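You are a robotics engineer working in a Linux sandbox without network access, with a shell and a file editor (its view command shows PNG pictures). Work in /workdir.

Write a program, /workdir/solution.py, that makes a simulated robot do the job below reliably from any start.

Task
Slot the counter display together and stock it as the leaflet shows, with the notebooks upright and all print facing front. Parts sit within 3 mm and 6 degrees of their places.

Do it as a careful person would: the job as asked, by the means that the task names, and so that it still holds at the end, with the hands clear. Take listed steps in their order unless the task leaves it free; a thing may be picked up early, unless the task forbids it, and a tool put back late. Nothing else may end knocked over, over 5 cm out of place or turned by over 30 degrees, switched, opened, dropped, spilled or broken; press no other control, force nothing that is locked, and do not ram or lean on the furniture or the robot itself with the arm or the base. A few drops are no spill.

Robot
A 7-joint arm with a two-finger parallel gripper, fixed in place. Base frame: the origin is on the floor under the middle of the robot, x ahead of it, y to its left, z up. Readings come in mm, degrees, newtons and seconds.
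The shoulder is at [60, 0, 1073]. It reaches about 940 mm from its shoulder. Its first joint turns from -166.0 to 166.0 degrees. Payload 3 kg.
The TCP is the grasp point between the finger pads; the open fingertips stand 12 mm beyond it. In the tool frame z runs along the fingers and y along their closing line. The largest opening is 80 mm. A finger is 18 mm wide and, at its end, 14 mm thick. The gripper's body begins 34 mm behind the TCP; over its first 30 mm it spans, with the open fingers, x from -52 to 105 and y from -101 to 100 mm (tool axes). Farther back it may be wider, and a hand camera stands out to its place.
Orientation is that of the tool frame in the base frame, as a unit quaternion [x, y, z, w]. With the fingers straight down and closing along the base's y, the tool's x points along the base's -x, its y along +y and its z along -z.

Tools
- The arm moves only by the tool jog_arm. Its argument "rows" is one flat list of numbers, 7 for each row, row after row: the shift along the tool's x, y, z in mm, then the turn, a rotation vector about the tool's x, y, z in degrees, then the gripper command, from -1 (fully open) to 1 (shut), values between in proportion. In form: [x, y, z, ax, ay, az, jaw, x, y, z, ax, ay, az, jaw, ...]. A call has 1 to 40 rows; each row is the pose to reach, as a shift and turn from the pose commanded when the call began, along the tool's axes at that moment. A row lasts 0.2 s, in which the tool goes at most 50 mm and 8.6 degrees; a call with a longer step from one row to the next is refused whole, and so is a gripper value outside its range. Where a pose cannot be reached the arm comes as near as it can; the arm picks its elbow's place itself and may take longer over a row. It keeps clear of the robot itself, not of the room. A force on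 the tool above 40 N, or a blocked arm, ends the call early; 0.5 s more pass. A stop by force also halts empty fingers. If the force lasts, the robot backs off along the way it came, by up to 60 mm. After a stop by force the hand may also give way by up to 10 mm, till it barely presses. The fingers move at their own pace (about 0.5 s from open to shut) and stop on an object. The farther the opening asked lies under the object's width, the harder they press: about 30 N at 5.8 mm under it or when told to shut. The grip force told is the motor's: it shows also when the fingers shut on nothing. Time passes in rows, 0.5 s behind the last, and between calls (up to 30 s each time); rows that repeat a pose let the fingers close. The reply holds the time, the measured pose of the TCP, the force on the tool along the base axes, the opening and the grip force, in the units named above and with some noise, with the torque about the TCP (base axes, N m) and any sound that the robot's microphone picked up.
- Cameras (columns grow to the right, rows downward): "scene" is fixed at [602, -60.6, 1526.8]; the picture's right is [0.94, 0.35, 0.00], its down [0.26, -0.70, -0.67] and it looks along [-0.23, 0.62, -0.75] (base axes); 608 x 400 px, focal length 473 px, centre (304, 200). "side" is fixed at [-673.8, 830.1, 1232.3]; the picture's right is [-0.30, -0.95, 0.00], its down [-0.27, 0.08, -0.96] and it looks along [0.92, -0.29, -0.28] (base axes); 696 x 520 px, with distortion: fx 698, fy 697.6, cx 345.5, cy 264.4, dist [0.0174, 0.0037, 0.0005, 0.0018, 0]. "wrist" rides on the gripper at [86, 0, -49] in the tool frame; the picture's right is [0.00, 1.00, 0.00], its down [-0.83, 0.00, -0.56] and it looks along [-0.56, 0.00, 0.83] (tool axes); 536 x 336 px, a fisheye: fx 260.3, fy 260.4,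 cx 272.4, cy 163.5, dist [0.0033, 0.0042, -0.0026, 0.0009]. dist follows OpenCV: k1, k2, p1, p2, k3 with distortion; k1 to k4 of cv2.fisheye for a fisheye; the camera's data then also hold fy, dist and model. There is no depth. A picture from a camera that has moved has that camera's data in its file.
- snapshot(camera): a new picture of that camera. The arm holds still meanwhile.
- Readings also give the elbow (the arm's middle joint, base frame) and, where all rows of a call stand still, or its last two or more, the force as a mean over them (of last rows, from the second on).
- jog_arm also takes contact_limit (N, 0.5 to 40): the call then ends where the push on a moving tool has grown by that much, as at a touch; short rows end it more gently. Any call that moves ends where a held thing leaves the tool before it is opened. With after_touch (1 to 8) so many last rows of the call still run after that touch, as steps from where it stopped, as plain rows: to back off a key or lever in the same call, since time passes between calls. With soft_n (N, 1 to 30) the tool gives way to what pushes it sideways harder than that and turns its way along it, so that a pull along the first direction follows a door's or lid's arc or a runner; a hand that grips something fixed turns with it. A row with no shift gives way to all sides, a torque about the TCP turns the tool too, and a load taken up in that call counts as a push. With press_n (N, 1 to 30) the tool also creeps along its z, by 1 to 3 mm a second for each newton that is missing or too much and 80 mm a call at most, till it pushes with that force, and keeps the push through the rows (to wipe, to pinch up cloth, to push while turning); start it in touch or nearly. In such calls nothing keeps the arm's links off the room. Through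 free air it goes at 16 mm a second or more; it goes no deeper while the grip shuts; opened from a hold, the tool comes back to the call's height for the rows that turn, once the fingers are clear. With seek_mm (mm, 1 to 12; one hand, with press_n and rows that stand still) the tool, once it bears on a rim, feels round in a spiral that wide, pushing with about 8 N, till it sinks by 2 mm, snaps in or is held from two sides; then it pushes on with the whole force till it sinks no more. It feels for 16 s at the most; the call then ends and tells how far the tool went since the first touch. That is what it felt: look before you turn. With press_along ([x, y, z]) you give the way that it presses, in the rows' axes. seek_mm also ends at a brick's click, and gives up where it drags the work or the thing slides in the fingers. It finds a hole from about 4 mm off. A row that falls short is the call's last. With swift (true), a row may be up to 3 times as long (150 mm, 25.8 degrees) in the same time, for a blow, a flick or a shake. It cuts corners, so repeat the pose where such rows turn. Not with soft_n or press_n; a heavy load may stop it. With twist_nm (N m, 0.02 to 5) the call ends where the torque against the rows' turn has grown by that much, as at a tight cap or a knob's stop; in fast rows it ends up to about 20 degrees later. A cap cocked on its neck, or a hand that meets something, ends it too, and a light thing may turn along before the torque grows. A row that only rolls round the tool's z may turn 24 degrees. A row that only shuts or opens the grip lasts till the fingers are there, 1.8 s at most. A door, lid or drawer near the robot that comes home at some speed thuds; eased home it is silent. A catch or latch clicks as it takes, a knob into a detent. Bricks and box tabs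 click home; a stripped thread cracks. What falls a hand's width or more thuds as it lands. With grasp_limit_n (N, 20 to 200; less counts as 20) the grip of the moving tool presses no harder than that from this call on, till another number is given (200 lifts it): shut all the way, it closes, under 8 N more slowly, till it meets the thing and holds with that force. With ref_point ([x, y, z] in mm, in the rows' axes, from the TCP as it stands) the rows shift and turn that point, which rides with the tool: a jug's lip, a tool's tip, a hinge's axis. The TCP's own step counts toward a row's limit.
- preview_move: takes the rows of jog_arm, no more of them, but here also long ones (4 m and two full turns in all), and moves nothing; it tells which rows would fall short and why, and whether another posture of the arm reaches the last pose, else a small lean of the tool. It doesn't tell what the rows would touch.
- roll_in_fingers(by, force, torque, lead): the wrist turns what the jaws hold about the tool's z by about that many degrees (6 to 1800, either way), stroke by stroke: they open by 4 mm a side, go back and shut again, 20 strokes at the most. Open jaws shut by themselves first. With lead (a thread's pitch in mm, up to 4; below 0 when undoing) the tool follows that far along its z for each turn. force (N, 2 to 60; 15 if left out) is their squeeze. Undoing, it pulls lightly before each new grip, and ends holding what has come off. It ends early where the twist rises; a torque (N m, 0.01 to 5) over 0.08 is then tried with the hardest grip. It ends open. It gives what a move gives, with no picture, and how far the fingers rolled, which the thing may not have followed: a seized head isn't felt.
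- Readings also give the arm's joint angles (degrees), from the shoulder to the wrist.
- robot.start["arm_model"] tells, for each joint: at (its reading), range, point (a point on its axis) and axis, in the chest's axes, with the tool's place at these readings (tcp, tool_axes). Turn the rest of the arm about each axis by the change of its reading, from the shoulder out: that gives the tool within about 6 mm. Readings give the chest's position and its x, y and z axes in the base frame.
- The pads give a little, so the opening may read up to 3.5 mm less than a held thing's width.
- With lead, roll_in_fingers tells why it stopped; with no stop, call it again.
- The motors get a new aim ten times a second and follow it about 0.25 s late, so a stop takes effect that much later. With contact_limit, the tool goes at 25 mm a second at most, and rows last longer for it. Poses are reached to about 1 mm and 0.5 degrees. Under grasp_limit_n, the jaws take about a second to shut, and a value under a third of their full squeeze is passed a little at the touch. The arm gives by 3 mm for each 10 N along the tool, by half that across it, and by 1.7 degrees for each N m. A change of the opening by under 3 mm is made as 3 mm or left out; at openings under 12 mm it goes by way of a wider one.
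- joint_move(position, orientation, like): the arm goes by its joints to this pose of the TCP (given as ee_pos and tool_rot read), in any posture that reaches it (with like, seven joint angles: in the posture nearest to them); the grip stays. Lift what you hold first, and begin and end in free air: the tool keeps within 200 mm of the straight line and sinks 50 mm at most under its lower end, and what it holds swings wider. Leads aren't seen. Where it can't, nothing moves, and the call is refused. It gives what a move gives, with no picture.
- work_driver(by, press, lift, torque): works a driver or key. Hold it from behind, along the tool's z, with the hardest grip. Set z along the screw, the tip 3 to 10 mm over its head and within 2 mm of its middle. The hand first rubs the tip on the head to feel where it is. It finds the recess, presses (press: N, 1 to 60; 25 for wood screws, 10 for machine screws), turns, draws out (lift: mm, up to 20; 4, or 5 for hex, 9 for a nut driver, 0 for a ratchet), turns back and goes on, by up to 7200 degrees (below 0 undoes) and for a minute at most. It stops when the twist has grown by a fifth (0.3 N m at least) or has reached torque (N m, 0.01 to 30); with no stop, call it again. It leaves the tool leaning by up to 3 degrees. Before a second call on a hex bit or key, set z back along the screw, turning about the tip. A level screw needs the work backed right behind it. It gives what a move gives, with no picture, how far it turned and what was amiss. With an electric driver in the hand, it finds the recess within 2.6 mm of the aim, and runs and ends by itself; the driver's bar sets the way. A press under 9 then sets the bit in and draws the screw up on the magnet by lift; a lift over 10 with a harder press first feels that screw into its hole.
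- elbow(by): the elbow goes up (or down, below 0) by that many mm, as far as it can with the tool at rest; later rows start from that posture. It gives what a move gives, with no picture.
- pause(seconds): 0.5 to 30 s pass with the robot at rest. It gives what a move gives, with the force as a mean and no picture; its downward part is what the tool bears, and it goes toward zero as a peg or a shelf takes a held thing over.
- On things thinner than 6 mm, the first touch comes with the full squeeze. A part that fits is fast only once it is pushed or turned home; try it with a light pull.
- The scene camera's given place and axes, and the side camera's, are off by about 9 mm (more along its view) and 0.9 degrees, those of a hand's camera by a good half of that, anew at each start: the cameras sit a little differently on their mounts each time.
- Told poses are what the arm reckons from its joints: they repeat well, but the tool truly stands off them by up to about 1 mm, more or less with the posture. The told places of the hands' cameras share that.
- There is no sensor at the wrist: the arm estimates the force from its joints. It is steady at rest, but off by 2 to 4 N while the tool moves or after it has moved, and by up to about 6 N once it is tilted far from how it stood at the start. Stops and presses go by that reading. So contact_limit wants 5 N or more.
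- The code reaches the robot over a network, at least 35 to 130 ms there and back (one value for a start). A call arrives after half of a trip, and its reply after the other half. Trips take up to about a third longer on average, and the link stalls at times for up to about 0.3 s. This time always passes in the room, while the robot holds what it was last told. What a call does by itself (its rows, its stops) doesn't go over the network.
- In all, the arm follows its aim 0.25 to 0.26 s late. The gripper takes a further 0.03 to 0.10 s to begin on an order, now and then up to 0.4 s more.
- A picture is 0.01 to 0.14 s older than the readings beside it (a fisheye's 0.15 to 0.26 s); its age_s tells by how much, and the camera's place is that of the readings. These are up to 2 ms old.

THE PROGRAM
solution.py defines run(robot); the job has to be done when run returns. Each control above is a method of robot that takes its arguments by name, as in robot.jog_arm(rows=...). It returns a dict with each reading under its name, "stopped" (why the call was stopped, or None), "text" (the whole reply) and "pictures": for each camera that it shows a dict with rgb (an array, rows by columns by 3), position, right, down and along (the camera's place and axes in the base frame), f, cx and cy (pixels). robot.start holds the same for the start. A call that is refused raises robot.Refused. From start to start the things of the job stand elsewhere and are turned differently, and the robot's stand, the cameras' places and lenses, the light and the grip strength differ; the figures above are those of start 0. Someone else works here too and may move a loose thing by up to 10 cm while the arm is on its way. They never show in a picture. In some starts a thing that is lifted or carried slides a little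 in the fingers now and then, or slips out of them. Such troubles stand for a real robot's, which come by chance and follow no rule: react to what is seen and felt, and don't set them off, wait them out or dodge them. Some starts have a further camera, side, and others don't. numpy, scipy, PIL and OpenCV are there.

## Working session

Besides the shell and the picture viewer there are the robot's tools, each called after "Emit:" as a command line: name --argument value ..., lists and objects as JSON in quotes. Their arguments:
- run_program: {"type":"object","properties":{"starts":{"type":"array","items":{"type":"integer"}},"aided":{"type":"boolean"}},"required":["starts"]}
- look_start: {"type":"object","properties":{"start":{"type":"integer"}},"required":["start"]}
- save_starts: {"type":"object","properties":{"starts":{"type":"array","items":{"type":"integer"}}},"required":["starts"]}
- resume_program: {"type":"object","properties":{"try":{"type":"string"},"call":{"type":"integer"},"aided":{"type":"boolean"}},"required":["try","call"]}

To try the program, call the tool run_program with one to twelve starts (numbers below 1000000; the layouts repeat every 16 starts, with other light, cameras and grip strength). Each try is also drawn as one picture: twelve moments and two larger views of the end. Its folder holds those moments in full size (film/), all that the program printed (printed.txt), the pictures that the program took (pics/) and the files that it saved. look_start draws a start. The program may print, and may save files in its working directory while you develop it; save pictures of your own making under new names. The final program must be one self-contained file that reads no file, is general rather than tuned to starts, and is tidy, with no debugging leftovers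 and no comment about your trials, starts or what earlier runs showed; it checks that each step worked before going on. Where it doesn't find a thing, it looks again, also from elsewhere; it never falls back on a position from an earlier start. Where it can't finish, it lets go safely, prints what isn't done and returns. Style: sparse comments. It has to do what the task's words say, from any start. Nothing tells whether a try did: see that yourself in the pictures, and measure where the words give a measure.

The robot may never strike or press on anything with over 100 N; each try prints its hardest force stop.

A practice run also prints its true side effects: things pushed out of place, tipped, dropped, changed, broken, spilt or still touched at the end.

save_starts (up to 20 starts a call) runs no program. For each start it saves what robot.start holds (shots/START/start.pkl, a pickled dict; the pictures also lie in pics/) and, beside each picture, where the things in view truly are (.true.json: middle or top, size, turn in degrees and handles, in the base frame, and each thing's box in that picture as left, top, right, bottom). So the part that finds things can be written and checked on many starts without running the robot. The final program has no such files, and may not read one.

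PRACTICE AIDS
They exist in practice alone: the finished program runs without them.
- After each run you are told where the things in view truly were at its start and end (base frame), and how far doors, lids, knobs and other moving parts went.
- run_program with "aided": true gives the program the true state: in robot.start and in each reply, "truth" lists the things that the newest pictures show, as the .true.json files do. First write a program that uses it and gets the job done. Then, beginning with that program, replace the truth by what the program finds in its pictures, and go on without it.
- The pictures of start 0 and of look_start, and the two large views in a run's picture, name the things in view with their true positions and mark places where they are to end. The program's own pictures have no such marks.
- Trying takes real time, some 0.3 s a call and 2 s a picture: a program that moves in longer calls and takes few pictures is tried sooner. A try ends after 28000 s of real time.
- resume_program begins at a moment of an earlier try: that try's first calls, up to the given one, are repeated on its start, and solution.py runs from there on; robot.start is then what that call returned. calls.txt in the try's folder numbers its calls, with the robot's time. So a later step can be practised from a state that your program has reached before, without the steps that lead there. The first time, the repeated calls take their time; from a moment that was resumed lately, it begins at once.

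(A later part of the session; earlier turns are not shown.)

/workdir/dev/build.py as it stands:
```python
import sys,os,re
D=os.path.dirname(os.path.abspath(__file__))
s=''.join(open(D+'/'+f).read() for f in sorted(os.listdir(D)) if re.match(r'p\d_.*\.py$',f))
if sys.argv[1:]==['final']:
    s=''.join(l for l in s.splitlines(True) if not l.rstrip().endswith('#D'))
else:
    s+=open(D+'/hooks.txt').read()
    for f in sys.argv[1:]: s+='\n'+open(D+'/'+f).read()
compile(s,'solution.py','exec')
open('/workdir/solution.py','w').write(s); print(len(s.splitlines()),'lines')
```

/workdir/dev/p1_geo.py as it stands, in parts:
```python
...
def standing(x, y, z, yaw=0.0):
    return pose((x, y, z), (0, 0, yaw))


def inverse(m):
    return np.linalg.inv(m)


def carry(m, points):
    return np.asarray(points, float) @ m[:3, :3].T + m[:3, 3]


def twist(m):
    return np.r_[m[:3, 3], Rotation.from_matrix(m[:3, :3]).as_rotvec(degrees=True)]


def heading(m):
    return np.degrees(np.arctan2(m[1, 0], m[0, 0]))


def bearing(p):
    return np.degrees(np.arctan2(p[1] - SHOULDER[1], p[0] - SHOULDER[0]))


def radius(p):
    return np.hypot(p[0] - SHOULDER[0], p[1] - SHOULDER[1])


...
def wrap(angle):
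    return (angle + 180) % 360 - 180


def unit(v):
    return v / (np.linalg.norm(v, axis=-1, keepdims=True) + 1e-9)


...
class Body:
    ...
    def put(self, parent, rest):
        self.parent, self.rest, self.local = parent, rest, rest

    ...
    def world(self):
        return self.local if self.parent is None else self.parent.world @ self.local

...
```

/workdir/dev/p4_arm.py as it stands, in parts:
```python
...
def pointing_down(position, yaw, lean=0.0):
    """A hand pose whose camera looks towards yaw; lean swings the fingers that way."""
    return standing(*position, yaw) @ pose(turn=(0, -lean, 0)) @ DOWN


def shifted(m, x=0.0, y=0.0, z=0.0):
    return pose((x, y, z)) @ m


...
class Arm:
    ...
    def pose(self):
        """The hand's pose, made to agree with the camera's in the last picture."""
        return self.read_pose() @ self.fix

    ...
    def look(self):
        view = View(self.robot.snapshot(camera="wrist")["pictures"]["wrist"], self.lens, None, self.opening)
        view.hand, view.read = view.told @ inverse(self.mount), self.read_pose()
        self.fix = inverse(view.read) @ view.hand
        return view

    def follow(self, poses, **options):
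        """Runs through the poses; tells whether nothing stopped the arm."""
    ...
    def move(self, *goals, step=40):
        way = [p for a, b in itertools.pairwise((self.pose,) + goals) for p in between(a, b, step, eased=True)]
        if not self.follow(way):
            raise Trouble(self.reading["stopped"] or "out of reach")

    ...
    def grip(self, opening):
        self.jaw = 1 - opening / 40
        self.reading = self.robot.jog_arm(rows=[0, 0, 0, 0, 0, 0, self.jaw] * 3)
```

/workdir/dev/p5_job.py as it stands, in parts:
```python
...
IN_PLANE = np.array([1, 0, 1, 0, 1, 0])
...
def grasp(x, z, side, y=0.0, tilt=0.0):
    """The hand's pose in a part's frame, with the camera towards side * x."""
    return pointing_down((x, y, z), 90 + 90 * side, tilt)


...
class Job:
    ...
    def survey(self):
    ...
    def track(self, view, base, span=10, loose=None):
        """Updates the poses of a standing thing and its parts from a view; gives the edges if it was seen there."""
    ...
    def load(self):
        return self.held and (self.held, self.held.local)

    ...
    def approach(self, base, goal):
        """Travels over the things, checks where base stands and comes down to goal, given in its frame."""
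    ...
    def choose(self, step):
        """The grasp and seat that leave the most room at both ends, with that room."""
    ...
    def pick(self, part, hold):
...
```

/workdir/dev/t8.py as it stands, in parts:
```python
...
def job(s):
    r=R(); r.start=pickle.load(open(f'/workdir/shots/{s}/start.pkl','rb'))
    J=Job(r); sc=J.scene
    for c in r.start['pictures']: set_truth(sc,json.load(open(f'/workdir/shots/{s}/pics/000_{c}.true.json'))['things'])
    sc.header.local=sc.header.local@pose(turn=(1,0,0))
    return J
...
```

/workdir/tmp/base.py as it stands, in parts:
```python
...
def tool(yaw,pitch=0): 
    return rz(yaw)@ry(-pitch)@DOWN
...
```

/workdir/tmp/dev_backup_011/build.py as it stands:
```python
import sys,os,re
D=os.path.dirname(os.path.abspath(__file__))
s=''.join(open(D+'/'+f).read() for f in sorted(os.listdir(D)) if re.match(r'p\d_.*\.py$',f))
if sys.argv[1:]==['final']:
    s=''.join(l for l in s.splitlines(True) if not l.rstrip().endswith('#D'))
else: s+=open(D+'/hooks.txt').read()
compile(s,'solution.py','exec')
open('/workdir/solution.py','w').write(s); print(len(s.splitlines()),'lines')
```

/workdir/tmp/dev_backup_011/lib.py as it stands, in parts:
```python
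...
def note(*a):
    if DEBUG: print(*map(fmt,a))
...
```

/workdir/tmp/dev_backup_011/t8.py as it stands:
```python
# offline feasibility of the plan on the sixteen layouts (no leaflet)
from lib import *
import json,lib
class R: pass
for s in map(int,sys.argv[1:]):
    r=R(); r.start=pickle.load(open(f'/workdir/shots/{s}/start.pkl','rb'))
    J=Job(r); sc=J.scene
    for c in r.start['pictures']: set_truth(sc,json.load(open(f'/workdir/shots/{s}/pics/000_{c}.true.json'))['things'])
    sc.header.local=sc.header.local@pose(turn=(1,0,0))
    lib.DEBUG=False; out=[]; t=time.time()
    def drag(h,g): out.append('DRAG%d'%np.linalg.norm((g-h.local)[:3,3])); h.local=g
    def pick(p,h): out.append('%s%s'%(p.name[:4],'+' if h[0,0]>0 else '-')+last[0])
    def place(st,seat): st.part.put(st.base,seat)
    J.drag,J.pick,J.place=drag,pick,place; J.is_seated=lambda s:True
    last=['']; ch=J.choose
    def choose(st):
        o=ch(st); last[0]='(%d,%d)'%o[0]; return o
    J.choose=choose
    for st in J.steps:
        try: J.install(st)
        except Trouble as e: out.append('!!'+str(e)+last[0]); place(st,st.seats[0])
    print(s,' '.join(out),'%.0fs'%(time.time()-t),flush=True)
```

```bash
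cd /workdir/runs; grep -h -E "^X|^taken|^way|^choose" 012_start19/notes.txt | cut -c1-420; echo; for s in 20 22; do echo == $s; grep -h -E "^X (=====|down|gaps)" 012_start$s/notes.txt | cut -c1-110; done
```

```text
choose side board [[9.95 -5.00] [9.95 -5.00]]
X gaps [9.95 -5.00]
way 2 45.17
taken [-0.07 0.48 0.17 0.18 0.20 -0.07] 40.20 [6.00 33.90 20.20 110.00 -17.90 39.00 -100.90]
way 2 8.00
X ===== seek [0 0.90 0] plinth moved [0.14 -0.37 0.05]
X touch [-0.41 1.21 14.73 0.04 0.25 -0.23] [-1.10 -0.20 0.00] 66.70 stopped in row 5: the force on the tool changed by as much as was aske
X t: 73.4 | ee_pos: [604.0, 455.5, 836.8] | tool_rot: [-0.263, 0.965, -0.009, 0.009] | wrist_force: [0.3, -0.2, 3.0] | mean force: [0.16, 0.18, 6.19] | ft_torque: [-0.12, 0.1, -0.1] | opening: 4.1 | grasp_force: 39.9 | joint angles: [29.9, 45.4, 12.6, 87.5, -13.8, 48.2, 17.6] | elbow: [294.8, 156.0, 1237.8] | joints allow a turn about the tool's z of: [130.0, -250.0] | the tool went since the first touch: [-3.0, 2.5,
X sought [0.36 -1.12 0.67 1.18 0.53 -0.01] [0.30 -0.20 3.00] 73.40 stopped in row 2: it sank and bears again, or is held from two sides; 
X down [0.13 -1.09 0.67 1.18 0.53 -0.12] [0.60 -0.10 2.50] 74.80 stopped in row 4: the force on the tool changed by as much as was aske
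X ===== seek [0 -1.20 0] plinth moved [0.92 -0.01 0.02]
X touch [0.28 -0.96 14.54 -0.17 0.20 -0.08] [2.90 1.40 1.70] 80.70 stopped in row 6: the force on the tool changed by as much as was aske
X t: 97.8 | ee_pos: [605.0, 454.0, 848.1] | tool_rot: [-0.275, 0.961, 0.005, 0.008] | wrist_force: [1.2, 0.0, 6.7] | mean force: [-0.24, -0.1, 7.4] | ft_torque: [0.1, -0.16, -0.28] | opening: 4.1 | grasp_force: 39.9 | joint angles: [28.6, 44.1, 13.6, 88.4, -12.4, 47.8, 14.8] | elbow: [294.0, 150.1, 1244.0] | joints allow a turn about the tool's z of: [130.0, -240.0] | the tool went since the first touch: [-0.3, -0.8,
X sought [0.23 -0.98 11.81 -0.38 0.73 1.48] [1.20 0.00 6.70] 97.80 
X down [1.31 -1.47 11.70 -0.52 0.65 0.97] [0.90 0.50 1.00] 99.30 stopped in row 4: the force on the tool changed by as much as was aske
X ===== seek [1 1.50 0.70] plinth moved [1.29 -0.73 0.22]
X touch [1.54 0.84 10.37 -0.23 -0.16 0.70] [1.70 -0.30 1.00] 105.60 
X t: 112.3 | ee_pos: [602.1, 456.6, 836.7] | tool_rot: [-0.265, 0.964, -0.014, -0.022] | wrist_force: [1.2, -1.2, 1.7] | mean force: [2.44, -1.13, 6.5] | ft_torque: [0.13, 0.09, -0.01] | opening: 4.1 | grasp_force: 39.9 | joint angles: [30.1, 47.1, 12.8, 83.7, -12.2, 53.7, 16.0] | elbow: [298.0, 159.9, 1229.1] | joints allow a turn about the tool's z of: [130.0, -240.0] | the tool went since the first touch: [-3.3, 2
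X sought [2.46 -1.10 -3.61 0.91 0.01 0.00] [1.20 -1.20 1.70] 112.30 stopped in row 2: it sank and bears again, or is held from two sides; 
X down [2.15 -1.03 -3.61 0.91 0.01 0.00] [1.80 -1.50 1.00] 113.80 stopped in row 5: the force on the tool changed by as much as was aske
X ===== seek [-1 -0.80 -0.70] plinth moved [1.71 0.77 0.13]
X touch [-1.36 -1.14 10.30 -0.34 0.26 -0.76] [0.60 -0.20 0.90] 120.10 
X t: 126.5 | ee_pos: [601.6, 455.9, 836.3] | tool_rot: [-0.259, 0.966, -0.011, -0.024] | wrist_force: [1.8, 0.0, 1.6] | mean force: [0.61, -0.73, 6.61] | ft_torque: [-0.06, 0.0, 0.1] | opening: 4.1 | grasp_force: 40.4 | joint angles: [30.1, 46.9, 12.7, 84.0, -11.6, 53.5, 16.2] | elbow: [298.0, 159.1, 1229.9] | joints allow a turn about the tool's z of: [130.0, -240.0] | the tool went since the first touch: [-3.2, -1.
X sought [2.87 -0.16 -4.05 0.41 -0.06 -0.88] [1.80 0.00 1.60] 126.50 stopped in row 2: it sank and bears again, or is held from two sides; 
X down [2.79 -0.13 -4.05 0.41 -0.06 -0.74] [1.10 -0.10 1.80] 128.00 stopped in row 5: the force on the tool changed by as much as was aske
X ===== wiggle [0 0.90 0] plinth moved [-0.01 0.10 -0.25]
X wiggled [0.74 -0.93 11.42 -0.27 -0.19 -0.09] [0.90 -0.80 -0.70] 140.70 
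X down [0.78 -1.07 10.12 -0.27 -0.19 -0.09] [0.00 0.00 -0.50] 142.50 stopped in row 6: the force on the tool changed by as much as was aske
X ===== wiggle [0 -1.20 0] plinth moved [-0.23 0.10 0.03]
X wiggled [-0.17 -2.43 11.31 0.06 0.04 -0.06] [2.10 -1.30 0.90] 154.60 
X down [-0.12 -2.35 10.51 0.06 0.04 -0.06] [2.90 -1.90 1.50] 156.20 stopped in row 5: the force on the tool changed by as much as was aske
X ===== wiggle [1 1.50 0.70] plinth moved [0.25 -0.14 -0.01]
X wiggled [1.06 -0.28 11.32 0.00 0.11 0.85] [2.70 0.90 1.00] 168.40 
X down [1.01 -0.22 10.20 0.08 -0.03 0.85] [2.00 1.30 1.10] 170.20 stopped in row 6: the force on the tool changed by as much as was aske
X ===== wiggle [-1 -0.80 -0.70] plinth moved [-0.31 -0.06 -0.00]
X wiggled [-1.29 -2.98 10.33 -0.01 0.02 -0.65] [1.50 0.80 1.60] 182.30 
X down [-1.10 -2.71 10.32 0.07 -0.12 -0.65] [0.90 0.70 1.60] 183.80 stopped in row 5: the force on the tool changed by as much as was aske
X ===== tilt [0 0.90 0] plinth moved [0.18 0.04 0.02]
X tilted [-0.89 -0.37 13.55 -7.55 0.44 0.10] [0.90 0.00 1.30] 192.10 
X upright [-0.11 -3.53 10.03 -0.80 -0.09 0.07] [2.10 0.10 -0.30] 194.50 
X down [-0.11 -3.53 10.03 -0.80 -0.09 0.07] [2.00 0.10 0.30] 196.00 stopped in row 5: the force on the tool changed by as much as was aske
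X ===== tilt [0 -1.20 0] plinth moved [-0.22 -0.02 -0.06]
X tilted [-1.31 -2.85 14.18 -7.84 0.42 0.14] [-0.30 1.30 3.30] 204.10 
X upright [1.15 -4.57 10.78 -0.16 -0.24 -0.34] [1.20 -1.40 -2.00] 206.50 
X down [1.49 -4.39 10.66 -0.33 -0.43 -0.34] [-0.30 -0.10 -1.40] 207.90 stopped in row 4: the force on the tool changed by as much as was aske
X ===== tilt [1 1.50 0.70] plinth moved [0.88 0.14 0.02]
X tilted [-0.01 0.07 13.61 -7.33 0.29 0.96] [1.40 -1.10 2.30] 216.00 
X upright [1.64 -2.36 10.44 -0.60 -0.36 0.27] [0.70 1.50 1.10] 218.40 
X down [1.88 -1.91 10.51 -0.41 -0.53 0.28] [-0.60 0.80 0.30] 219.80 stopped in row 4: the force on the tool changed by as much as was aske
X ===== tilt [-1 -0.80 -0.70] plinth moved [-0.03 -0.24 -0.04]
X tilted [-0.99 -2.99 14.39 -7.90 -0.01 -0.66] [1.50 1.00 3.60] 228.00 
X upright [-0.81 -3.96 10.23 -0.58 -0.22 -0.90] [2.50 -0.60 0.90] 230.30 
X down [-0.64 -4.06 10.23 -0.58 -0.22 -0.90] [2.40 -0.40 1.00] 231.70 stopped in row 4: the force on the tool changed by as much as was aske

== 20
X gaps [9.95 8.00]
X ===== seek [0 0.90 0] plinth moved [-0.14 -0.01 -0.09]
X down [-1.00 0.51 2.10 -0.93 0.46 0.09] [0.80 -2.30 -0.70] 79.80 stopped in row 4: the force on the tool chan
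X ===== seek [0 -1.20 0] plinth moved [-0.21 -0.04 0.09]
X down [-1.12 0.37 2.07 -0.61 0.31 0.23] [0.90 -0.30 0.80] 91.30 stopped in row 5: the force on the tool chang
X ===== seek [1 1.50 0.70] plinth moved [0.06 -0.31 0.18]
X down [-1.11 2.00 13.98 -0.28 0.05 2.89] [0.90 -1.30 0.20] 115.40 stopped in row 4: the force on the tool cha
X ===== seek [-1 -0.80 -0.70] plinth moved [0.04 -0.03 0.03]
X down [2.13 -2.28 0.08 0.15 0.32 0.07] [-0.20 -1.40 0.70] 129.20 stopped in row 5: the force on the tool chan
X ===== wiggle [0 0.90 0] plinth moved [2.24 -0.42 -0.05]
X down [0.61 0.41 13.53 0.30 0.04 -0.00] [-0.40 -2.00 0.40] 143.30 stopped in row 5: the force on the tool cha
X ===== wiggle [0 -1.20 0] plinth moved [-0.18 0.21 -0.03]
X down [-0.27 -1.16 13.20 0.43 0.45 -0.47] [2.50 0.40 0.20] 157.00 stopped in row 5: the force on the tool cha
X ===== wiggle [1 1.50 0.70] plinth moved [1.19 -0.06 -0.04]
X down [0.27 1.15 13.75 0.19 0.24 1.12] [-0.90 -1.50 0.50] 170.60 stopped in row 5: the force on the tool chan
X ===== wiggle [-1 -0.80 -0.70] plinth moved [0.17 -0.06 -0.00]
X down [-0.97 -2.06 13.59 -0.18 0.04 -0.44] [-0.90 -0.40 0.40] 184.20 stopped in row 5: the force on the tool 
X ===== tilt [0 0.90 0] plinth moved [0.02 -0.06 -0.00]
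X down [-0.63 -1.45 13.39 -0.05 -0.18 0.02] [0.10 -1.20 0.20] 196.20 stopped in row 5: the force on the tool c
X ===== tilt [0 -1.20 0] plinth moved [-0.11 0.21 0.04]
X down [-0.32 -3.53 13.22 -0.31 -0.01 -0.16] [-0.60 -1.20 0.20] 208.20 stopped in row 5: the force on the tool
X ===== tilt [1 1.50 0.70] plinth moved [0.19 -0.13 -0.01]
X down [-0.10 -0.76 12.90 0.09 0.16 1.22] [0.20 0.30 1.00] 220.30 stopped in row 5: the force on the tool chan
X ===== tilt [-1 -0.80 -0.70] plinth moved [-0.09 0.01 -0.02]
X down [-1.65 -3.87 13.16 -0.03 -0.08 -0.98] [0.10 -1.40 -1.20] 232.50 stopped in row 5: the force on the tool
== 22
X gaps [9.95 7.08]
X ===== seek [0 0.90 0] plinth moved [-0.02 -0.45 -0.10]
X down [-1.46 -1.91 0.58 0.25 0.17 0.11] [1.20 -0.20 0.00] 73.50 stopped in row 5: the force on the tool chang
X ===== seek [0 -1.20 0] plinth moved [2.29 -0.87 0.31]
X down [5.23 0.30 1.85 -0.03 -0.31 -0.58] [0.90 -1.20 1.60] 90.20 stopped in row 5: the force on the tool chan
X ===== seek [1 1.50 0.70] plinth moved [0.23 0.16 -0.04]
X down [-0.10 -0.89 10.31 0.40 1.19 0.76] [1.20 0.60 0.80] 115.00 stopped in row 6: the force on the tool chan
X ===== seek [-1 -0.80 -0.70] plinth moved [1.07 -0.79 0.44]
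X down [-0.77 0.84 7.75 -0.55 0.23 -0.87] [0.00 -1.10 1.00] 139.90 stopped in row 6: the force on the tool cha
X ===== wiggle [0 0.90 0] plinth moved [-1.60 -2.59 -0.72]
X down [0.14 -0.23 7.92 0.32 0.33 -0.34] [2.10 1.50 1.30] 154.40 stopped in row 8: the force on the tool chang
X ===== wiggle [0 -1.20 0] plinth moved [0.46 -0.17 0.01]
X down [0.08 -2.12 0.89 0.06 -0.26 -0.02] [1.00 1.40 1.80] 172.50 stopped in row 15: the force on the tool cha
X ===== wiggle [1 1.50 0.70] plinth moved [2.90 -0.06 0.22]
X down [0.85 0.26 0.94 0.06 -0.13 0.56] [0.70 0.90 1.50] 188.80 stopped in row 16: the force on the tool chang
X ===== wiggle [-1 -0.80 -0.70] plinth moved [-0.16 0.31 0.40]
X down [-0.89 -1.16 13.96 0.40 0.29 -0.73] [1.00 0.40 0.70] 203.10 stopped in row 6: the force on the tool cha
X ===== tilt [0 0.90 0] plinth moved [1.12 -0.46 0.02]
X down [-0.30 -1.33 14.67 -0.34 0.04 -0.17] [0.90 0.80 -1.10] 215.30 stopped in row 5: the force on the tool c
X ===== tilt [0 -1.20 0] plinth moved [0.29 0.17 -0.03]
X down [0.09 -3.51 14.78 0.12 -0.24 -0.08] [0.10 -0.20 0.80] 226.80 stopped in row 5: the force on the tool ch
X ===== tilt [1 1.50 0.70] plinth moved [2.06 -0.11 0.07]
X down [1.65 -1.14 14.72 0.26 -0.22 0.88] [1.30 0.50 1.90] 238.20 stopped in row 5: the force on the tool chan
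X ===== tilt [-1 -0.80 -0.70] plinth moved [-0.23 -0.04 -0.00]
X down [-1.18 -2.72 14.85 -1.87 -0.00 -0.44] [0.60 -0.10 2.00] 249.40 stopped in row 5: the force on the tool 
```

```bash
cd /workdir/dev; cat > x1.txt <<'E'
def x_run(self):
    self.survey()
    arm, step = self.arm, self.steps[0]
    step.grasps = [grasp(8, 88, s) for s in (1, -1)]
    gaps, hold, seat = self.choose(step)
    self.check_hold = lambda view: None
    self.pick(step.part, hold)
    part, base = step.part, step.base
    hover = (0, 0, 26)
    self.approach(base, seat @ pose(hover) @ inverse(part.local))
    def state(tag):
        t = twist(inverse(frame) @ arm.pose @ part.local)
        note("X", tag, t, arm.reading["wrist_force"], arm.reading["t"], (arm.reading["stopped"] or "")[:40])
        return t
    sy = 1  # the leading face is the outer one
    for a, b in ((0, 12), (4, 12), (8, 8)):
        for off in ((0, 0.8, 0), (0, -0.8, 0), (1, 0.5, 0.5), (-1, -0.5, -0.5), (-1, 0.5, -0.5)):
            view = arm.look()
            before = base.local
            self.track(view, base, 5)
            note("X =====", (a, b), off, "plinth moved", twist(inverse(before) @ base.local)[[0, 1, 5]])
            frame = base.world @ seat
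            wrong = frame @ standing(off[0], off[1], 0, off[2])
            toe = np.array([23.5, 2 * sy, 0])
            def at(x, y, z, ka, kb):
                return wrong @ pose(toe + (x, y, 14 + z), (-sy * b * kb, 0, 0)) @ pose(turn=(0, a * ka, 0)) @ pose(-toe) @ inverse(part.local)
            def line(*keys, n=None):
                return [at(*(np.array(p) + (np.array(q) - p) * k / m)) for p, (q, m) in zip([keys[0]] + [q for q, _ in keys[1:]], keys[1:]) for k in range(1, m + 1)]
            x0, x1 = (-2, 1.3) if a else (0, 0)
            arm.move(at(x0, -2 * sy, 4, 1, 1), step=8)
            arm.follow(line((x0, -2 * sy, 4, 1, 1), ((x0, -2 * sy, -1.5, 1, 1), 5)), contact_limit=8)
            state("toe")
            arm.follow(line((x0, -2 * sy, -1.5, 1, 1), ((x1, 2 * sy, -2, 1, 1), 4), ((x1, 2 * sy, -4, 1, 0), 6), ((x1 / 2, 1.5 * sy, -5, 0, 0), 5), ((0, 0, -7, 0, 0), 2)), contact_limit=12)
            state("upright")
            here = arm.pose
            arm.follow([shifted(here, z=-1.5 * k) for k in range(1, 12)], contact_limit=6)
            t = state("down")
            if t[2] < 4:
                arm.grip(13)
                self.track(arm.look(), base, 5) if False else None
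                frame = base.world @ seat
                arm.move(frame @ hold, step=4)
                arm.grip(0)
                taken = twist(inverse(hold) @ inverse(frame) @ arm.pose) * IN_PLANE
                part.put(self.scene.hand, inverse(hold @ pose(taken[:3], taken[3:])))
            arm.move(shifted(arm.pose, z=26 - twist(inverse(frame) @ arm.pose @ part.local)[2]), step=6)
    arm.look()


Job.run = x_run
E
python build.py x1.txt
```

```text
1418 lines
```

Emit:
run_program --starts '[20,22,18]' --aided true

```text
start 20: the program ran to its end; ended at 272 s after 143 calls; force stops 0; side effects: display side0 is still touched; picture: runs/013_start20/film.png
truly, at the start (base frame, mm): display plinth middle [352.0, 520.0, 766.0], turned -138.0 degrees; side board middle [506.0, 305.0, 807.0], turned -53.0 degrees; side board middle [576.0, 213.0, 807.0], turned -53.0 degrees; low cross board middle [83.0, 663.0, 772.0], turned -50.0 degrees; medium cross board middle [125.0, 698.0, 785.0], turned -50.0 degrees; tall cross board middle [171.0, 736.0, 798.0], turned -50.0 degrees; divider middle [585.0, 292.0, 800.0], turned -53.0 degrees; display notebook middle [719.0, 322.0, 811.0], turned -53.0 degrees; display notebook middle [599.0, 374.0, 811.0], turned -53.0 degrees; display notebook middle [668.0, 283.0, 811.0], turned -53.0 degrees; display notebook middle [651.0, 413.0, 811.0], turned -53.0 degrees; header sign middle [219.0, 776.0, 870.0], turned -50.0 degrees; book holder middle [613.0, 313.0, 752.0], turned -53.0 degrees
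truly, at the end (base frame, mm): display plinth middle [351.0, 521.0, 766.0], turned -136.0 degrees; side board middle [406.0, 593.0, 833.0], turned -47.0 degrees; side board middle [576.0, 213.0, 807.0], turned -53.0 degrees; low cross board middle [83.0, 663.0, 772.0], turned -50.0 degrees; medium cross board middle [125.0, 698.0, 785.0], turned -50.0 degrees; tall cross board middle [171.0, 736.0, 798.0], turned -50.0 degrees; divider middle [585.0, 292.0, 800.0], turned -53.0 degrees; display notebook middle [719.0, 322.0, 811.0], turned -53.0 degrees; display notebook middle [599.0, 374.0, 811.0], turned -53.0 degrees; display notebook middle [668.0, 283.0, 811.0], turned -53.0 degrees; display notebook middle [651.0, 413.0, 811.0], turned -53.0 degrees; header sign middle [219.0, 776.0, 870.0], turned -50.0 degrees; leaflet middle [606.0, 804.0, 873.0], turned -51.0 degrees; board holder middle [152.0, 720.0, 760.0], turned -50.0 degrees; book holder middle [613.0, 313.0, 752.0], turned -53.0 degrees
 end 143 calls 27 pictures 271.90 s; real 473.11 cpu 11.79

start 22: the program crashed; ended at 113 s after 72 calls; force stops 0; side effects: display side0 is still touched; picture: runs/013_start22/film.png
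truly, at the start (base frame, mm): display plinth middle [435.0, 553.0, 766.0], turned -97.0 degrees; side board middle [528.0, 344.0, 807.0], turned -40.0 degrees; side board middle [617.0, 270.0, 807.0], turned -40.0 degrees; low cross board middle [184.0, 687.0, 772.0], turned -29.0 degrees; medium cross board middle [211.0, 735.0, 785.0], turned -29.0 degrees; tall cross board middle [240.0, 788.0, 798.0], turned -29.0 degrees; divider middle [607.0, 349.0, 800.0], turned -40.0 degrees; display notebook middle [731.0, 409.0, 811.0], turned -40.0 degrees; display notebook middle [602.0, 432.0, 811.0], turned -40.0 degrees; display notebook middle [690.0, 359.0, 811.0], turned -40.0 degrees; display notebook middle [644.0, 482.0, 811.0], turned -40.0 degrees; header sign middle [269.0, 842.0, 870.0], turned -29.0 degrees; book holder middle [630.0, 376.0, 752.0], turned -40.0 degrees
truly, at the end (base frame, mm): display plinth middle [436.0, 555.0, 770.0], turned -97.0 degrees; side board middle [437.0, 655.0, 816.0], turned -8.0 degrees; side board middle [617.0, 270.0, 807.0], turned -40.0 degrees; low cross board middle [184.0, 687.0, 772.0], turned -29.0 degrees; medium cross board middle [211.0, 735.0, 785.0], turned -29.0 degrees; tall cross board middle [240.0, 788.0, 798.0], turned -29.0 degrees; divider middle [607.0, 349.0, 800.0], turned -40.0 degrees; display notebook middle [731.0, 409.0, 811.0], turned -40.0 degrees; display notebook middle [602.0, 432.0, 811.0], turned -40.0 degrees; display notebook middle [690.0, 359.0, 811.0], turned -40.0 degrees; display notebook middle [644.0, 482.0, 811.0], turned -40.0 degrees; header sign middle [269.0, 842.0, 870.0], turned -29.0 degrees; leaflet middle [568.0, 847.0, 873.0], turned -54.0 degrees; board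 holder middle [228.0, 766.0, 760.0], turned -29.0 degrees; book holder middle [630.0, 376.0, 752.0], turned -40.0 degrees
 end 72 calls 18 pictures 112.70 s; real 180.93 cpu 11.45
Traceback (most recent call last):
  File "solution.py", line 1363, in run
    job.run()
    ~~~~~~~^^
  File "solution.py", line 1398, in x_run
    arm.move(at(x0, -2 * sy, 4, 1, 1), step=8)
    ~~~~~~~~^^^^^^^^^^^^^^^^^^^^^^^^^^^^^^^^^^
  File "solution.py", line 799, in move
    raise Trouble(self.reading["stopped"] or "out of reach")
<run_path>.Trouble: out of reach

start 18: the program ran to its end; ended at 266 s after 139 calls; force stops 0; side effects: display side0 is still touched; picture: runs/013_start18/film.png
truly, at the start (base frame, mm): display plinth middle [665.0, 171.0, 766.0], turned -77.0 degrees; side board middle [576.0, -45.0, 807.0], turned -106.0 degrees; side board middle [544.0, -157.0, 807.0], turned -106.0 degrees; low cross board middle [612.0, 435.0, 772.0], turned -94.0 degrees; medium cross board middle [667.0, 431.0, 785.0], turned -94.0 degrees; tall cross board middle [727.0, 427.0, 798.0], turned -94.0 degrees; divider middle [613.0, -116.0, 800.0], turned -106.0 degrees; display notebook middle [717.0, -206.0, 811.0], turned -106.0 degrees; display notebook middle [686.0, -78.0, 811.0], turned -106.0 degrees; display notebook middle [655.0, -188.0, 811.0], turned -106.0 degrees; display notebook middle [749.0, -96.0, 811.0], turned -106.0 degrees; header sign middle [788.0, 422.0, 870.0], turned -94.0 degrees; book holder middle [647.0, -126.0, 752.0], turned -106.0 degrees
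truly, at the end (base frame, mm): display plinth middle [664.0, 173.0, 766.0], turned -76.0 degrees; side board middle [626.0, 257.0, 836.0], turned 13.0 degrees; side board middle [544.0, -157.0, 807.0], turned -106.0 degrees; low cross board middle [612.0, 435.0, 772.0], turned -94.0 degrees; medium cross board middle [667.0, 431.0, 785.0], turned -94.0 degrees; tall cross board middle [727.0, 427.0, 798.0], turned -94.0 degrees; divider middle [613.0, -116.0, 800.0], turned -106.0 degrees; display notebook middle [717.0, -206.0, 811.0], turned -106.0 degrees; display notebook middle [686.0, -78.0, 811.0], turned -106.0 degrees; display notebook middle [655.0, -188.0, 811.0], turned -106.0 degrees; display notebook middle [749.0, -96.0, 811.0], turned -106.0 degrees; header sign middle [788.0, 422.0, 870.0], turned -94.0 degrees; board holder middle [702.0, 428.0, 760.0], turned -94.0 degrees; leaflet middle [1038.0, 202.0, 873.0], turned -97.0 degrees; book holder middle [647.0, -126.0, 752.0], turned -106.0 degrees
 end 139 calls 27 pictures 266.20 s; real 466.70 cpu 11.70
```

```bash
cd /workdir/runs; for s in 20 22 18; do echo == $s; grep -h -E "^X" 013_start$s/notes.txt | python3 -c "
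import sys,re
o=''
for l in sys.stdin:
    b=re.findall(r'\[([^\]]*)\]',l)
    if '=====' in l: print(o); o='%-6s %-16s prev moved %-18s'%tuple(b)
    else: v=b[0].split(); o+=' | %s y%5s z%5s F%4s%s'%(l.split()[1][:3],v[1],v[2],b[1].split()[2][:-1],'S' if 'stopped' in l else ' ')
print(o)"; done
```

```text
== 20

0 12   0 0.80 0         prev moved -0.13 -0.20 -0.05  | toe y-1.16 z13.73 F 0.6  | upr y 2.05 z 6.66 F 0.1  | dow y 2.18 z 0.29 F 0.8S
0 12   0 -0.80 0        prev moved -0.47 0.23 -0.02   | toe y-2.22 z14.26 F 2.7  | upr y-0.19 z 6.57 F 0.8  | dow y-0.54 z 0.29 F 0.3S
0 12   1 0.50 0.50      prev moved 0.58 -0.16 0.15    | toe y-1.14 z13.48 F 2.4  | upr y 1.31 z 7.21 F-0.6  | dow y 1.18 z-0.01 F 1.3S
0 12   -1 -0.50 -0.50   prev moved 1.06 0.07 0.03     | toe y-2.08 z13.97 F-1.0  | upr y-0.57 z 7.47 F-0.2  | dow y-0.72 z 0.09 F-0.3S
0 12   -1 0.50 -0.50    prev moved 0.02 -0.46 0.12    | toe y-1.31 z14.11 F 1.7  | upr y 1.50 z13.73 F11.0  | dow y 0.87 z13.80 F 1.5S
4 12   0 0.80 0         prev moved -0.05 0.28 0.04    | toe y-1.65 z15.04 F 1.5  | upr y 3.27 z11.54 F 8.8  | dow y 2.81 z11.45 F-0.9S
4 12   0 -0.80 0        prev moved -0.27 -0.20 -0.05  | toe y-2.56 z14.77 F-0.5  | upr y 1.04 z11.65 F 6.7  | dow y 0.45 z11.63 F 0.1S
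4 12   1 0.50 0.50      prev moved -0.23 -0.01 -0.01  | toe y-1.16 z14.25 F-0.5  | upr y 1.50 z11.46 F 5.7  | dow y 1.41 z11.27 F 0.0S
4 12   -1 -0.50 -0.50   prev moved 0.08 -0.06 0.03    | toe y-1.63 z14.19 F-0.6  | upr y 1.40 z11.30 F 5.9  | dow y 0.37 z11.31 F 0.9S
4 12   -1 0.50 -0.50    prev moved -0.20 0.05 0.03    | toe y-1.04 z13.90 F-0.2  | upr y 2.31 z11.40 F 8.7  | dow y 1.36 z11.13 F 1.3S
8 8    0 0.80 0         prev moved 0.34 -0.01 -0.02   | toe y-1.44 z15.87 F-0.6  | upr y 2.49 z11.72 F 6.9  | dow y 1.69 z11.53 F 0.9S
8 8    0 -0.80 0        prev moved -0.16 0.19 0.04    | toe y-1.62 z16.80 F-1.0  | upr y-0.41 z 7.08 F-0.6  | dow y-0.50 z-2.47 F 0.6S
8 8    1 0.50 0.50      prev moved 0.62 -0.78 0.34    | toe y-1.42 z16.90 F-0.5  | upr y 1.22 z 6.48 F-0.1  | dow y 1.43 z-0.05 F 0.4S
8 8    -1 -0.50 -0.50   prev moved -0.36 0.26 0.42    | toe y-1.93 z16.93 F 1.8  | upr y 0.64 z13.80 F 0.1S | dow y 1.34 z13.70 F 0.0S
8 8    -1 0.50 -0.50    prev moved -0.25 -0.04 -0.02  | toe y-1.03 z16.48 F-1.8  | upr y 1.43 z 6.87 F 0.6  | dow y 1.79 z-0.40 F 0.3S
== 22

0 12   0 0.80 0         prev moved 0.43 0.31 0.03     | toe y-1.46 z14.93 F 3.3  | upr y 1.28 z 4.96 F 2.0  | dow y 1.79 z 0.95 F 1.1S
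0 12   0 -0.80 0        prev moved 0.02 -0.06 0.22    | toe y 2.30 z22.81 F 0.3S | upr y 4.10 z22.75 F 4.0S | dow y 4.55 z22.70 F 2.5S
0 12   1 0.50 0.50      prev moved 0.00 0.00 -0.00    | toe y 3.96 z23.81 F 1.1S | upr y 4.53 z23.79 F 2.8S | dow y 5.30 z23.76 F 0.5S
0 12   -1 -0.50 -0.50   prev moved 0.00 0.00 -0.00    | toe y 2.24 z23.36 F 0.9S | upr y 2.80 z23.38 F 0.2S | dow y 3.84 z23.19 F-0.4S
0 12   -1 0.50 -0.50    prev moved 0.00 0.00 -0.00    | toe y 3.48 z22.79 F-2.5S | upr y 4.64 z22.89 F 0.8S | dow y 5.07 z22.89 F 0.6S
4 12   0 0.80 0         prev moved 0.00 0.00 -0.00    | toe y 0.54 z24.05 F 4.0  | upr y-0.47 z24.08 F 6.9  | dow y 2.92 z24.15 F 0.2S
4 12   0 -0.80 0        prev moved 0.00 0.00 -0.00   
== 18

0 12   0 0.80 0         prev moved 0.19 -0.11 0.05    | toe y-0.32 z14.04 F 3.0  | upr y 1.41 z 6.01 F 1.2  | dow y 1.07 z 0.52 F 2.3S
0 12   0 -0.80 0        prev moved 0.31 0.20 0.09     | toe y-2.21 z13.91 F 2.4  | upr y-0.66 z 5.57 F 0.5  | dow y-0.30 z-0.53 F 1.6S
0 12   1 0.50 0.50      prev moved -0.03 -0.14 0.21   | toe y-0.79 z13.74 F 3.7  | upr y 0.26 z 6.43 F 1.4  | dow y 0.16 z 0.13 F 2.1S
0 12   -1 -0.50 -0.50   prev moved -1.11 0.02 0.11    | toe y-1.72 z14.62 F 4.1  | upr y-0.27 z 5.70 F 0.2  | dow y-0.21 z 0.71 F 2.2S
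0 12   -1 0.50 -0.50    prev moved 0.11 -0.36 -0.03   | toe y-0.96 z13.67 F 3.2  | upr y 1.23 z 6.36 F 1.8  | dow y 1.34 z 0.47 F 1.0S
4 12   0 0.80 0         prev moved -0.77 -0.25 0.00   | toe y-0.49 z15.53 F 2.9  | upr y 1.71 z 6.44 F 2.0  | dow y 1.55 z 0.15 F 2.1S
4 12   0 -0.80 0        prev moved -0.57 0.07 0.47    | toe y-2.63 z14.45 F 1.9  | upr y 0.39 z11.13 F 9.5  | dow y-0.81 z10.82 F 1.7S
4 12   1 0.50 0.50      prev moved -0.05 -0.32 -0.01  | toe y-1.23 z14.64 F-0.1  | upr y 2.33 z11.44 F 8.9  | dow y 1.58 z11.27 F 1.1S
4 12   -1 -0.50 -0.50   prev moved 0.09 0.07 0.03     | toe y-2.31 z14.65 F 0.6  | upr y 1.28 z10.91 F 8.6  | dow y 0.90 z10.91 F 1.1S
4 12   -1 0.50 -0.50    prev moved -0.13 0.12 -0.01   | toe y-0.89 z14.07 F 0.7  | upr y 1.76 z11.29 F 8.3  | dow y 1.28 z11.01 F 1.5S
8 8    0 0.80 0         prev moved 0.02 0.02 -0.01    | toe y-1.06 z16.21 F 1.7  | upr y 2.09 z10.97 F 7.9  | dow y 1.37 z11.17 F 1.6S
8 8    0 -0.80 0        prev moved 0.18 -0.18 0.00    | toe y-2.52 z15.92 F 0.4  | upr y 0.86 z10.66 F 9.6  | dow y 0.03 z10.26 F 1.5S
8 8    1 0.50 0.50      prev moved -0.27 0.16 0.04    | toe y-0.47 z15.61 F 0.7  | upr y 1.45 z10.77 F 7.9  | dow y 0.88 z10.79 F 3.1S
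8 8    -1 -0.50 -0.50   prev moved 0.13 -0.01 -0.05   | toe y-2.03 z15.27 F-0.2  | upr y 0.86 z11.18 F 9.7  | dow y 0.39 z11.10 F 1.0S
8 8    -1 0.50 -0.50    prev moved -0.12 0.04 0.01    | toe y-1.36 z15.14 F 3.2  | upr y 2.41 z11.14 F 6.9  | dow y 1.22 z10.84 F 1.1S
```

```bash
cd /workdir/runs; for s in 19 20 22 23 27 30; do echo == $s; python3 - <<E
import re
o=''
for l in open('011_start$s/notes.txt'):
    if l.startswith('====='):
        if o: print(o)
        o=l.split()[1][:6].ljust(7)
    if l.startswith('insert'):
        b=re.findall(r'\[([^\]]*)\]',l); f=[float(x) for x in b[1].split()]
        o+='(%.1f %.1f %.0f) '%tuple(f)
    if l.startswith('hover'): o+='| '
print(o)
E
done 2>&1 | grep -v -E "^(green|red|blue|black) +\| (\| )?\([^)]*\) $"
```

```text
== 19
side   | | (0.1 0.1 1) 
side   | | (-0.4 -0.9 15) (-0.8 0.3 14) (-0.0 -0.7 15) (-0.5 1.1 15) (-0.3 -1.5 15) (0.7 -0.3 1) 
low    | (-0.1 -0.3 41) (-0.3 -1.2 40) (-0.1 -1.1 39) (1.2 0.7 2) 
medium | (-0.8 -0.6 80) (-0.3 -0.5 23) (0.1 -0.9 23) (-1.0 -0.6 22) (1.9 -0.4 1) 
tall   | | (0.8 0.2 3) | (-0.1 -0.2 2) 
divide | (-0.5 0.4 18) (0.3 -0.2 18) (-1.9 0.8 18) (1.1 0.2 18) (-2.7 0.3 18) (-1.3 1.1 18) (-1.1 -0.3 18) (-0.8 1.1 18) (-0.3 -0.9 18) (-1.4 0.3 18) (0.6 1.0 18) (-1.6 -0.7 18) (0.4 -0.0 18) (-2.2 1.4 18) (-0.8 1.3 18) (-0.6 -1.2 18) | (-0.8 -0.4 18) (-1.1 -0.8 18) (-2.1 -0.6 17) (1.3 0.0 18) (-2.8 -0.3 18) (-1.7 0.3 18) (-0.9 -1.0 18) (-1.4 1.1 18) (-0.9 -0.9 18) (-0.7 -1.0 18) (-0.7 0.0 17) (-1.8 -0.7 17) (0.4 -1.0 17) (-2.2 0.3 17) (-1.2 1.0 17) (-0.8 -1.1 17) | (-0.7 0.4 17) (0.6 -0.4 17) (-2.4 0.8 17) (1.9 0.4 1) 
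header | (-0.0 0.5 1) 
== 20
side   | (-0.3 -0.1 0) 
side   | (0.1 0.2 0) 
low    | | (-1.0 -1.3 44) (0.3 -0.3 -0) 
medium | (0.8 0.1 69) (0.3 0.9 20) (0.0 0.6 2) 
tall   | | (-0.1 0.1 15) (0.3 0.4 15) (0.1 0.2 15) (0.1 0.7 15) (-0.3 -0.8 16) (1.6 0.3 -0) | (0.6 -0.2 1) 
divide | (-0.3 -0.2 -0) 
header | | (0.1 0.4 0) 
== 22
side   | (0.4 0.3 14) (0.2 0.6 14) (-0.3 0.2 0) 
side   | (0.9 0.2 0) 
low    | (-1.4 -0.0 37) (-1.2 1.2 24) (-1.5 1.8 15) (-1.5 0.9 0) 
medium | (-0.5 -0.1 86) (-1.6 -0.4 86) (-0.7 -1.1 86) (-0.4 1.4 0) 
tall   | (-0.7 0.4 16) (0.2 0.1 0) | (-0.7 1.1 0) 
divide | (0.1 -0.2 0) 
header | | (-0.5 0.2 15) (-1.1 1.4 15) (-1.5 -1.4 14) (-0.7 2.3 14) (-1.3 -2.5 14) (1.1 0.4 14) (-2.6 0.4 14) (2.2 -0.2 14) (-3.9 1.3 -0) 
== 23
side   | (-0.6 -0.2 14) (-0.2 0.1 14) (0.9 -0.2 14) (-1.0 0.4 14) (0.7 -0.6 1) 
side   | (-0.1 -0.3 0) 
low    | (-0.9 0.1 37) (-0.8 1.3 36) (-0.7 -0.7 2) 
medium | (0.7 -0.2 79) (0.7 1.1 78) (0.5 -1.3 32) (-0.8 -0.7 22) (-0.8 -1.1 -1) 
tall   | (-0.6 -0.2 17) (-0.1 1.3 16) (0.1 0.1 0) | (-1.6 -0.6 -1) 
divide | (0.9 -0.2 1) 
header | (-0.4 -0.3 14) (0.6 1.2 0) 
== 27
side   | (-0.3 0.8 14) (0.2 0.2 -1) 
side   | (-0.2 0.4 14) (-0.7 0.3 14) (-0.2 -0.8 14) (0.3 1.6 14) (-0.2 -1.3 14) (0.7 0.3 -0) 
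low    | (0.4 -0.8 -0) 
medium | (0.3 -0.2 79) (-0.7 0.8 35) (-0.8 1.2 29) (-1.4 1.6 31) (-1.1 0.1 1) 
tall   | | (0.4 -0.2 0) | (-0.1 -0.3 20) (0.8 -0.5 20) (-1.8 -0.7 0) 
divide | (-0.1 0.2 0) 
header | (-0.3 0.4 1) 
== 30
side   | (0.1 0.8 13) (0.1 0.8 14) (-0.2 -0.1 13) (0.3 0.9 13) (-0.5 -1.5 13) (1.1 0.9 -1) 
side   | (0.7 0.3 14) (-1.0 0.5 -0) 
low    | (-0.9 0.2 1) 
medium | (1.7 0.8 64) (2.2 1.9 64) (1.1 -0.3 18) (1.2 -0.8 1) 
tall   | (-0.1 0.5 16) (0.0 0.6 16) (-0.1 0.5 16) (0.0 0.9 16) (0.7 -0.2 16) (1.1 0.5 16) (-1.3 0.5 16) (2.1 0.2 16) (-2.2 1.2 16) (-0.5 0.3 16) (1.2 1.7 16) (-1.1 -0.2 16) (0.7 -0.7 16) (-0.8 0.7 16) (-0.4 2.3 15) (0.2 -1.9 16) | (-0.6 0.3 16) (0.2 0.5 15) (-0.7 -0.3 15) (-0.2 1.6 15) (0.2 -1.5 15) (1.2 0.9 15) (-1.6 -0.2 -1) | | (0.9 0.7 21) (1.9 1.2 21) (0.0 1.1 21) (2.5 0.9 20) (-0.5 0.8 20) (0.7 1.5 21) (1.3 0.2 17) (0.7 1.5 18) (0.7 -0.2 18) (1.0 0.1 18) (1.4 1.4 18) (0.3 0.5 17) (1.3 -0.2 17) (0.4 1.0 18) (1.1 3.1 19) (1.5 -0.8 18) | (0.2 0.6 18) (1.4 0.6 18) (-0.9 0.6 18) (1.9 0.3 18) (-1.6 0.6 18) (-0.3 1.1 18) (-0.8 0.3 18) (-0.1 2.3 18) (-0.6 -0.3 18) (0.1 0.8 18) (1.2 1.3 18) (-0.4 0.2 18) (1.1 0.1 18) (-0.8 0.8 17) (1.1 3.3 19) (0.3 -1.3 18) | | (0.6 0.6 0) 
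divide | (0.6 -0.2 0) 
header | (-1.2 -1.0 14) (-0.2 0.7 0) 
```

```bash
cd /workdir/dev; python3 - <<'E'
import pickle,json
s=pickle.load(open('/workdir/shots/0/start.pkl','rb'))
print(s.keys()); print(json.dumps(s['arm_model'])[:1800]); print(s['text'][:900])
E
cat t8.py | head -40
```

```text
dict_keys(['stopped', 'text', 't', 'ee_pos', 'tool_rot', 'wrist_force', 'ft_torque', 'opening', 'grasp_force', 'joint angles', 'elbow', 'chest position', 'chest axes', 'pictures', 'arm_model'])
{"at": [63.69, -16.88, 24.1, 133.77, 7.64, 61.92, 83.18], "range": [[-164.0, 164.0], [-99.0, 99.0], [-164.0, 164.0], [6.0, 174.0], [-164.0, 164.0], [-33.0, 179.0], [-209.0, 119.0]], "point": [[60.0, 0.0, 0.0], [60.0, 0.0, 0.0], [19.3, -82.3, 302.4], [21.1, -2.7, 324.3], [54.7, 373.2, 215.7], [54.7, 373.2, 215.7], [65.2, 460.6, 108.7]], "axis": [[0.0, 0.0, 1.0], [-0.8964, 0.4433, 0.0], [-0.1287, -0.2603, 0.9569], [-0.9915, 0.0545, -0.1186], [0.1044, 0.8762, -0.4706], [-0.9931, 0.1176, -0.0013], [0.0013, 0.0, -1.0]], "slides": [false, false, false, false, false, false, false], "tcp": [65.3, 460.6, 8.7], "tool_axes": [[-1.0, -0.0012, -0.0013], [-0.0012, 1.0, 0.0], [0.0013, 0.0, -1.0]]}
t: 0.0
ee_pos: [65.5, 460.6, 1081.6]
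tool_rot: [-0.001, 1.0, 0.0, 0.001]
wrist_force: [0.0, 0.0, 0.0]
ft_torque: [0.0, 0.0, 0.0]
opening: 80.0
grasp_force: 0.1
joint angles: [63.7, -16.9, 24.1, 133.8, 7.6, 61.9, 83.2]
elbow: [21.0, -3.0, 1397.0]
chest position: [-0.1, -0.1, 1072.9]
chest axes: [[1.0, 0.0, 0.0], [0.0, 1.0, 0.0], [0.0, 0.0, 1.0]]
# offline feasibility of the plan on the sixteen layouts (no leaflet)
from lib import *
import json,lib
class R: pass
def plan(J):
    sc=J.scene; out=[]
    def drag(h,g): out.append('DRAG:%s%d(%d)'%(h.name[:4],np.linalg.norm((g-h.local)[:3,3]),J.handle(h,g)[1])); J.dragged.setdefault(h,h.local); h.local=g
    def pick(p,h): out.append('%s%s'%(p.name[:4],'+' if h[0,0]>0 else '-')+last[0]); p.put(sc.hand,inverse(h))
    def place(st,seat): st.part.put(st.base,seat)
    J.drag,J.pick,J.place=drag,pick,place; J.is_seated=lambda s:True; J.retry=lambda f,*a:f(*a)
    last=['']; ch=J.choose
    def choose(st):
        o=ch(st); last[0]='(%d,%d)'%o[0]; return o
    J.choose=choose
    for st in J.steps:
        try: J.install(st)
        except Trouble as e: out.append('!!'+str(e)+last[0]); place(st,st.seats[0])
    J.put_holders_back()
    return ' '.join(out)
def job(s):
    r=R(); r.start=pickle.load(open(f'/workdir/shots/{s}/start.pkl','rb'))
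    J=Job(r); sc=J.scene
    for c in r.start['pictures']: set_truth(sc,json.load(open(f'/workdir/shots/{s}/pics/000_{c}.true.json'))['things'])
    sc.header.local=sc.header.local@pose(turn=(1,0,0))
    return J
lib.DEBUG=False
if __name__=='__main__':
  for s in map(int,sys.argv[1:]):
    t=time.time(); print(s,plan(job(s)),'%.0fs'%(time.time()-t),flush=True)
```

```bash
cd /workdir/dev; cat > k1.py <<'E'
from t8 import *
class Kin:
    def __init__(s,start):
        m=start['arm_model']; s.at=np.array(m['at']); s.range=np.array(m['range']); o=np.array(start['chest position'])
        s.point=np.array(m['point'])+o; s.axis=unit(np.array(m['axis']))
        s.tool=pose(np.array(m['tcp'])+o); u,_,vt=np.linalg.svd(np.array(m['tool_axes']).T); s.tool[:3,:3]=u@vt
    def fk(s,q):
        M=np.eye(4); P=[];A=[]
        for p,a,d in zip(s.point,s.axis,q-s.at):
            P.append(carry(M,p));A.append(M[:3,:3]@a)
            M=M@pose(p)@pose(turn=a*d)@pose(-p)
        return M@s.tool,np.array(P),np.array(A)
    def ik(s,goal,q,n=60):
        mid=s.range.mean(1); half=np.ptp(s.range,axis=1)/2
        for _ in range(n):
            T,P,A=s.fk(q)
            e=np.r_[goal[:3,3]-T[:3,3],200*Rotation.from_matrix(goal[:3,:3]@T[:3,:3].T).as_rotvec()]
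            J=np.r_[np.cross(A,T[:3,3]-P).T,200*A.T]*np.pi/180
            Ji=J.T@np.linalg.inv(J@J.T+0.05*np.eye(6))
            u=(q-mid)/half; g=-20*u**9*100/half
            dq=Ji@e+(np.eye(7)-Ji@J)@g
            q=np.clip(q+dq*min(1,12/np.abs(dq).max()),*s.range.T)
        return q,np.linalg.norm(e),P
if __name__=='__main__':
  for L in map(int,sys.argv[1:]):
    J=job(L); sc=J.scene; K=Kin(J.robot.start)
    for name,H in (('book',sc.book_holder),('board',sc.board_holder)):
      for p,cam in ((24,1),(44,-1)):
        hand=H.world@(pointing_down((0,-98,56),90,90-p) if cam>0 else pointing_down((0,-98,56),-90,p-90))
        rng=np.random.default_rng(0); S=[]
        for k in range(10):
            q0=np.array([bearing(hand[:3,3])+rng.uniform(-60,60),30,rng.uniform(-70,70),130,rng.choice([-130,0,130]),30,rng.uniform(-150,100)])
            q,e,P=K.ik(hand,q0)
            if e<2: S.append((np.min(np.abs(q[:,None]-K.range)),q,P))
        S.sort(key=lambda s:-s[0]); o=''; seen=set()
        for m,q,P in S:
            key=int(np.sign(q[4])*(abs(q[4])>70))
            if key in seen: continue
            seen.add(key); o+=' | m%d %s e%d w%d'%(m,q.round().astype(int).tolist(),P[3,2]-740,P[4,2]-740)
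        print(L,name,'r%d rel%d'%(radius(hand[:3,3]),wrap(heading(H.world)+90-bearing(hand[:3,3]))),'p',p,o)
E
python k1.py 0 3 6 9 | cut -c1-230
```

```text
0 book r530 rel-9 p 24  | m0 [85, 38, -42, 139, -164, 47, -158] e545 w214
0 book r530 rel-9 p 44  | m13 [-16, 36, 45, 134, -151, 34, -44] e554 w245 | m9 [110, 62, -60, 133, 155, 28, 86] e447 w205
0 board r648 rel3 p 24 
0 board r648 rel3 p 44  | m21 [13, 62, 54, 111, -143, 25, -85] e437 w205 | m19 [110, 48, -37, 110, 145, 21, 59] e497 w232
3 book r637 rel27 p 24  | m29 [-4, 40, 20, 117, 135, 39, -171] e525 w219 | m2 [-45, 83, 57, 125, -18, -31, -70] e325 w112 | m0 [-56, 99, 66, 104, -159, 6, 55] e252 w95
3 book r637 rel27 p 44  | m43 [9, 38, 13, 111, 121, 17, 32] e533 w253 | m32 [-38, 67, 50, 105, -129, 3, -121] e408 w167 | m9 [-34, 65, 61, 122, 36, -24, 83] e428 w207
3 board r668 rel3 p 24 
3 board r668 rel3 p 44  | m23 [17, 62, 51, 106, -140, 22, -85] e436 w205 | m21 [105, 48, -33, 105, 142, 18, 59] e491 w232
6 book r589 rel19 p 24  | m14 [15, 33, 10, 128, 150, 46, -175] e554 w220
6 book r589 rel19 p 44  | m24 [34, 32, -3, 121, 139, 22, 27] e558 w256 | m23 [-44, 74, 61, 120, -141, 20, -115] e382 w173
6 board r690 rel-18 p 24  | m16 [116, 51, -35, 104, -147, 27, -172] e477 w219
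6 board r690 rel-18 p 44  | m40 [70, 44, 9, 101, -124, 19, -49] e504 w241 | m22 [122, 61, -39, 92, 141, -1, 89] e429 w200
9 book r476 rel-10 p 24  | m3 [88, 38, -47, 148, -161, 50, -154] e548 w212
9 book r476 rel-10 p 44  | m9 [-26, 30, 46, 144, -154, 36, -36] e579 w251 | m2 [107, 57, -61, 141, 162, 28, 78] e477 w214
9 board r578 rel-56 p 24  | m6 [121, 38, -18, 121, -94, 51, -203] e533 w214
9 board r578 rel-56 p 44  | m52 [103, 32, -6, 122, -87, 37, -38] e557 w249 | m7 [156, 57, -57, 130, -15, 4, -81] e467 w209
```

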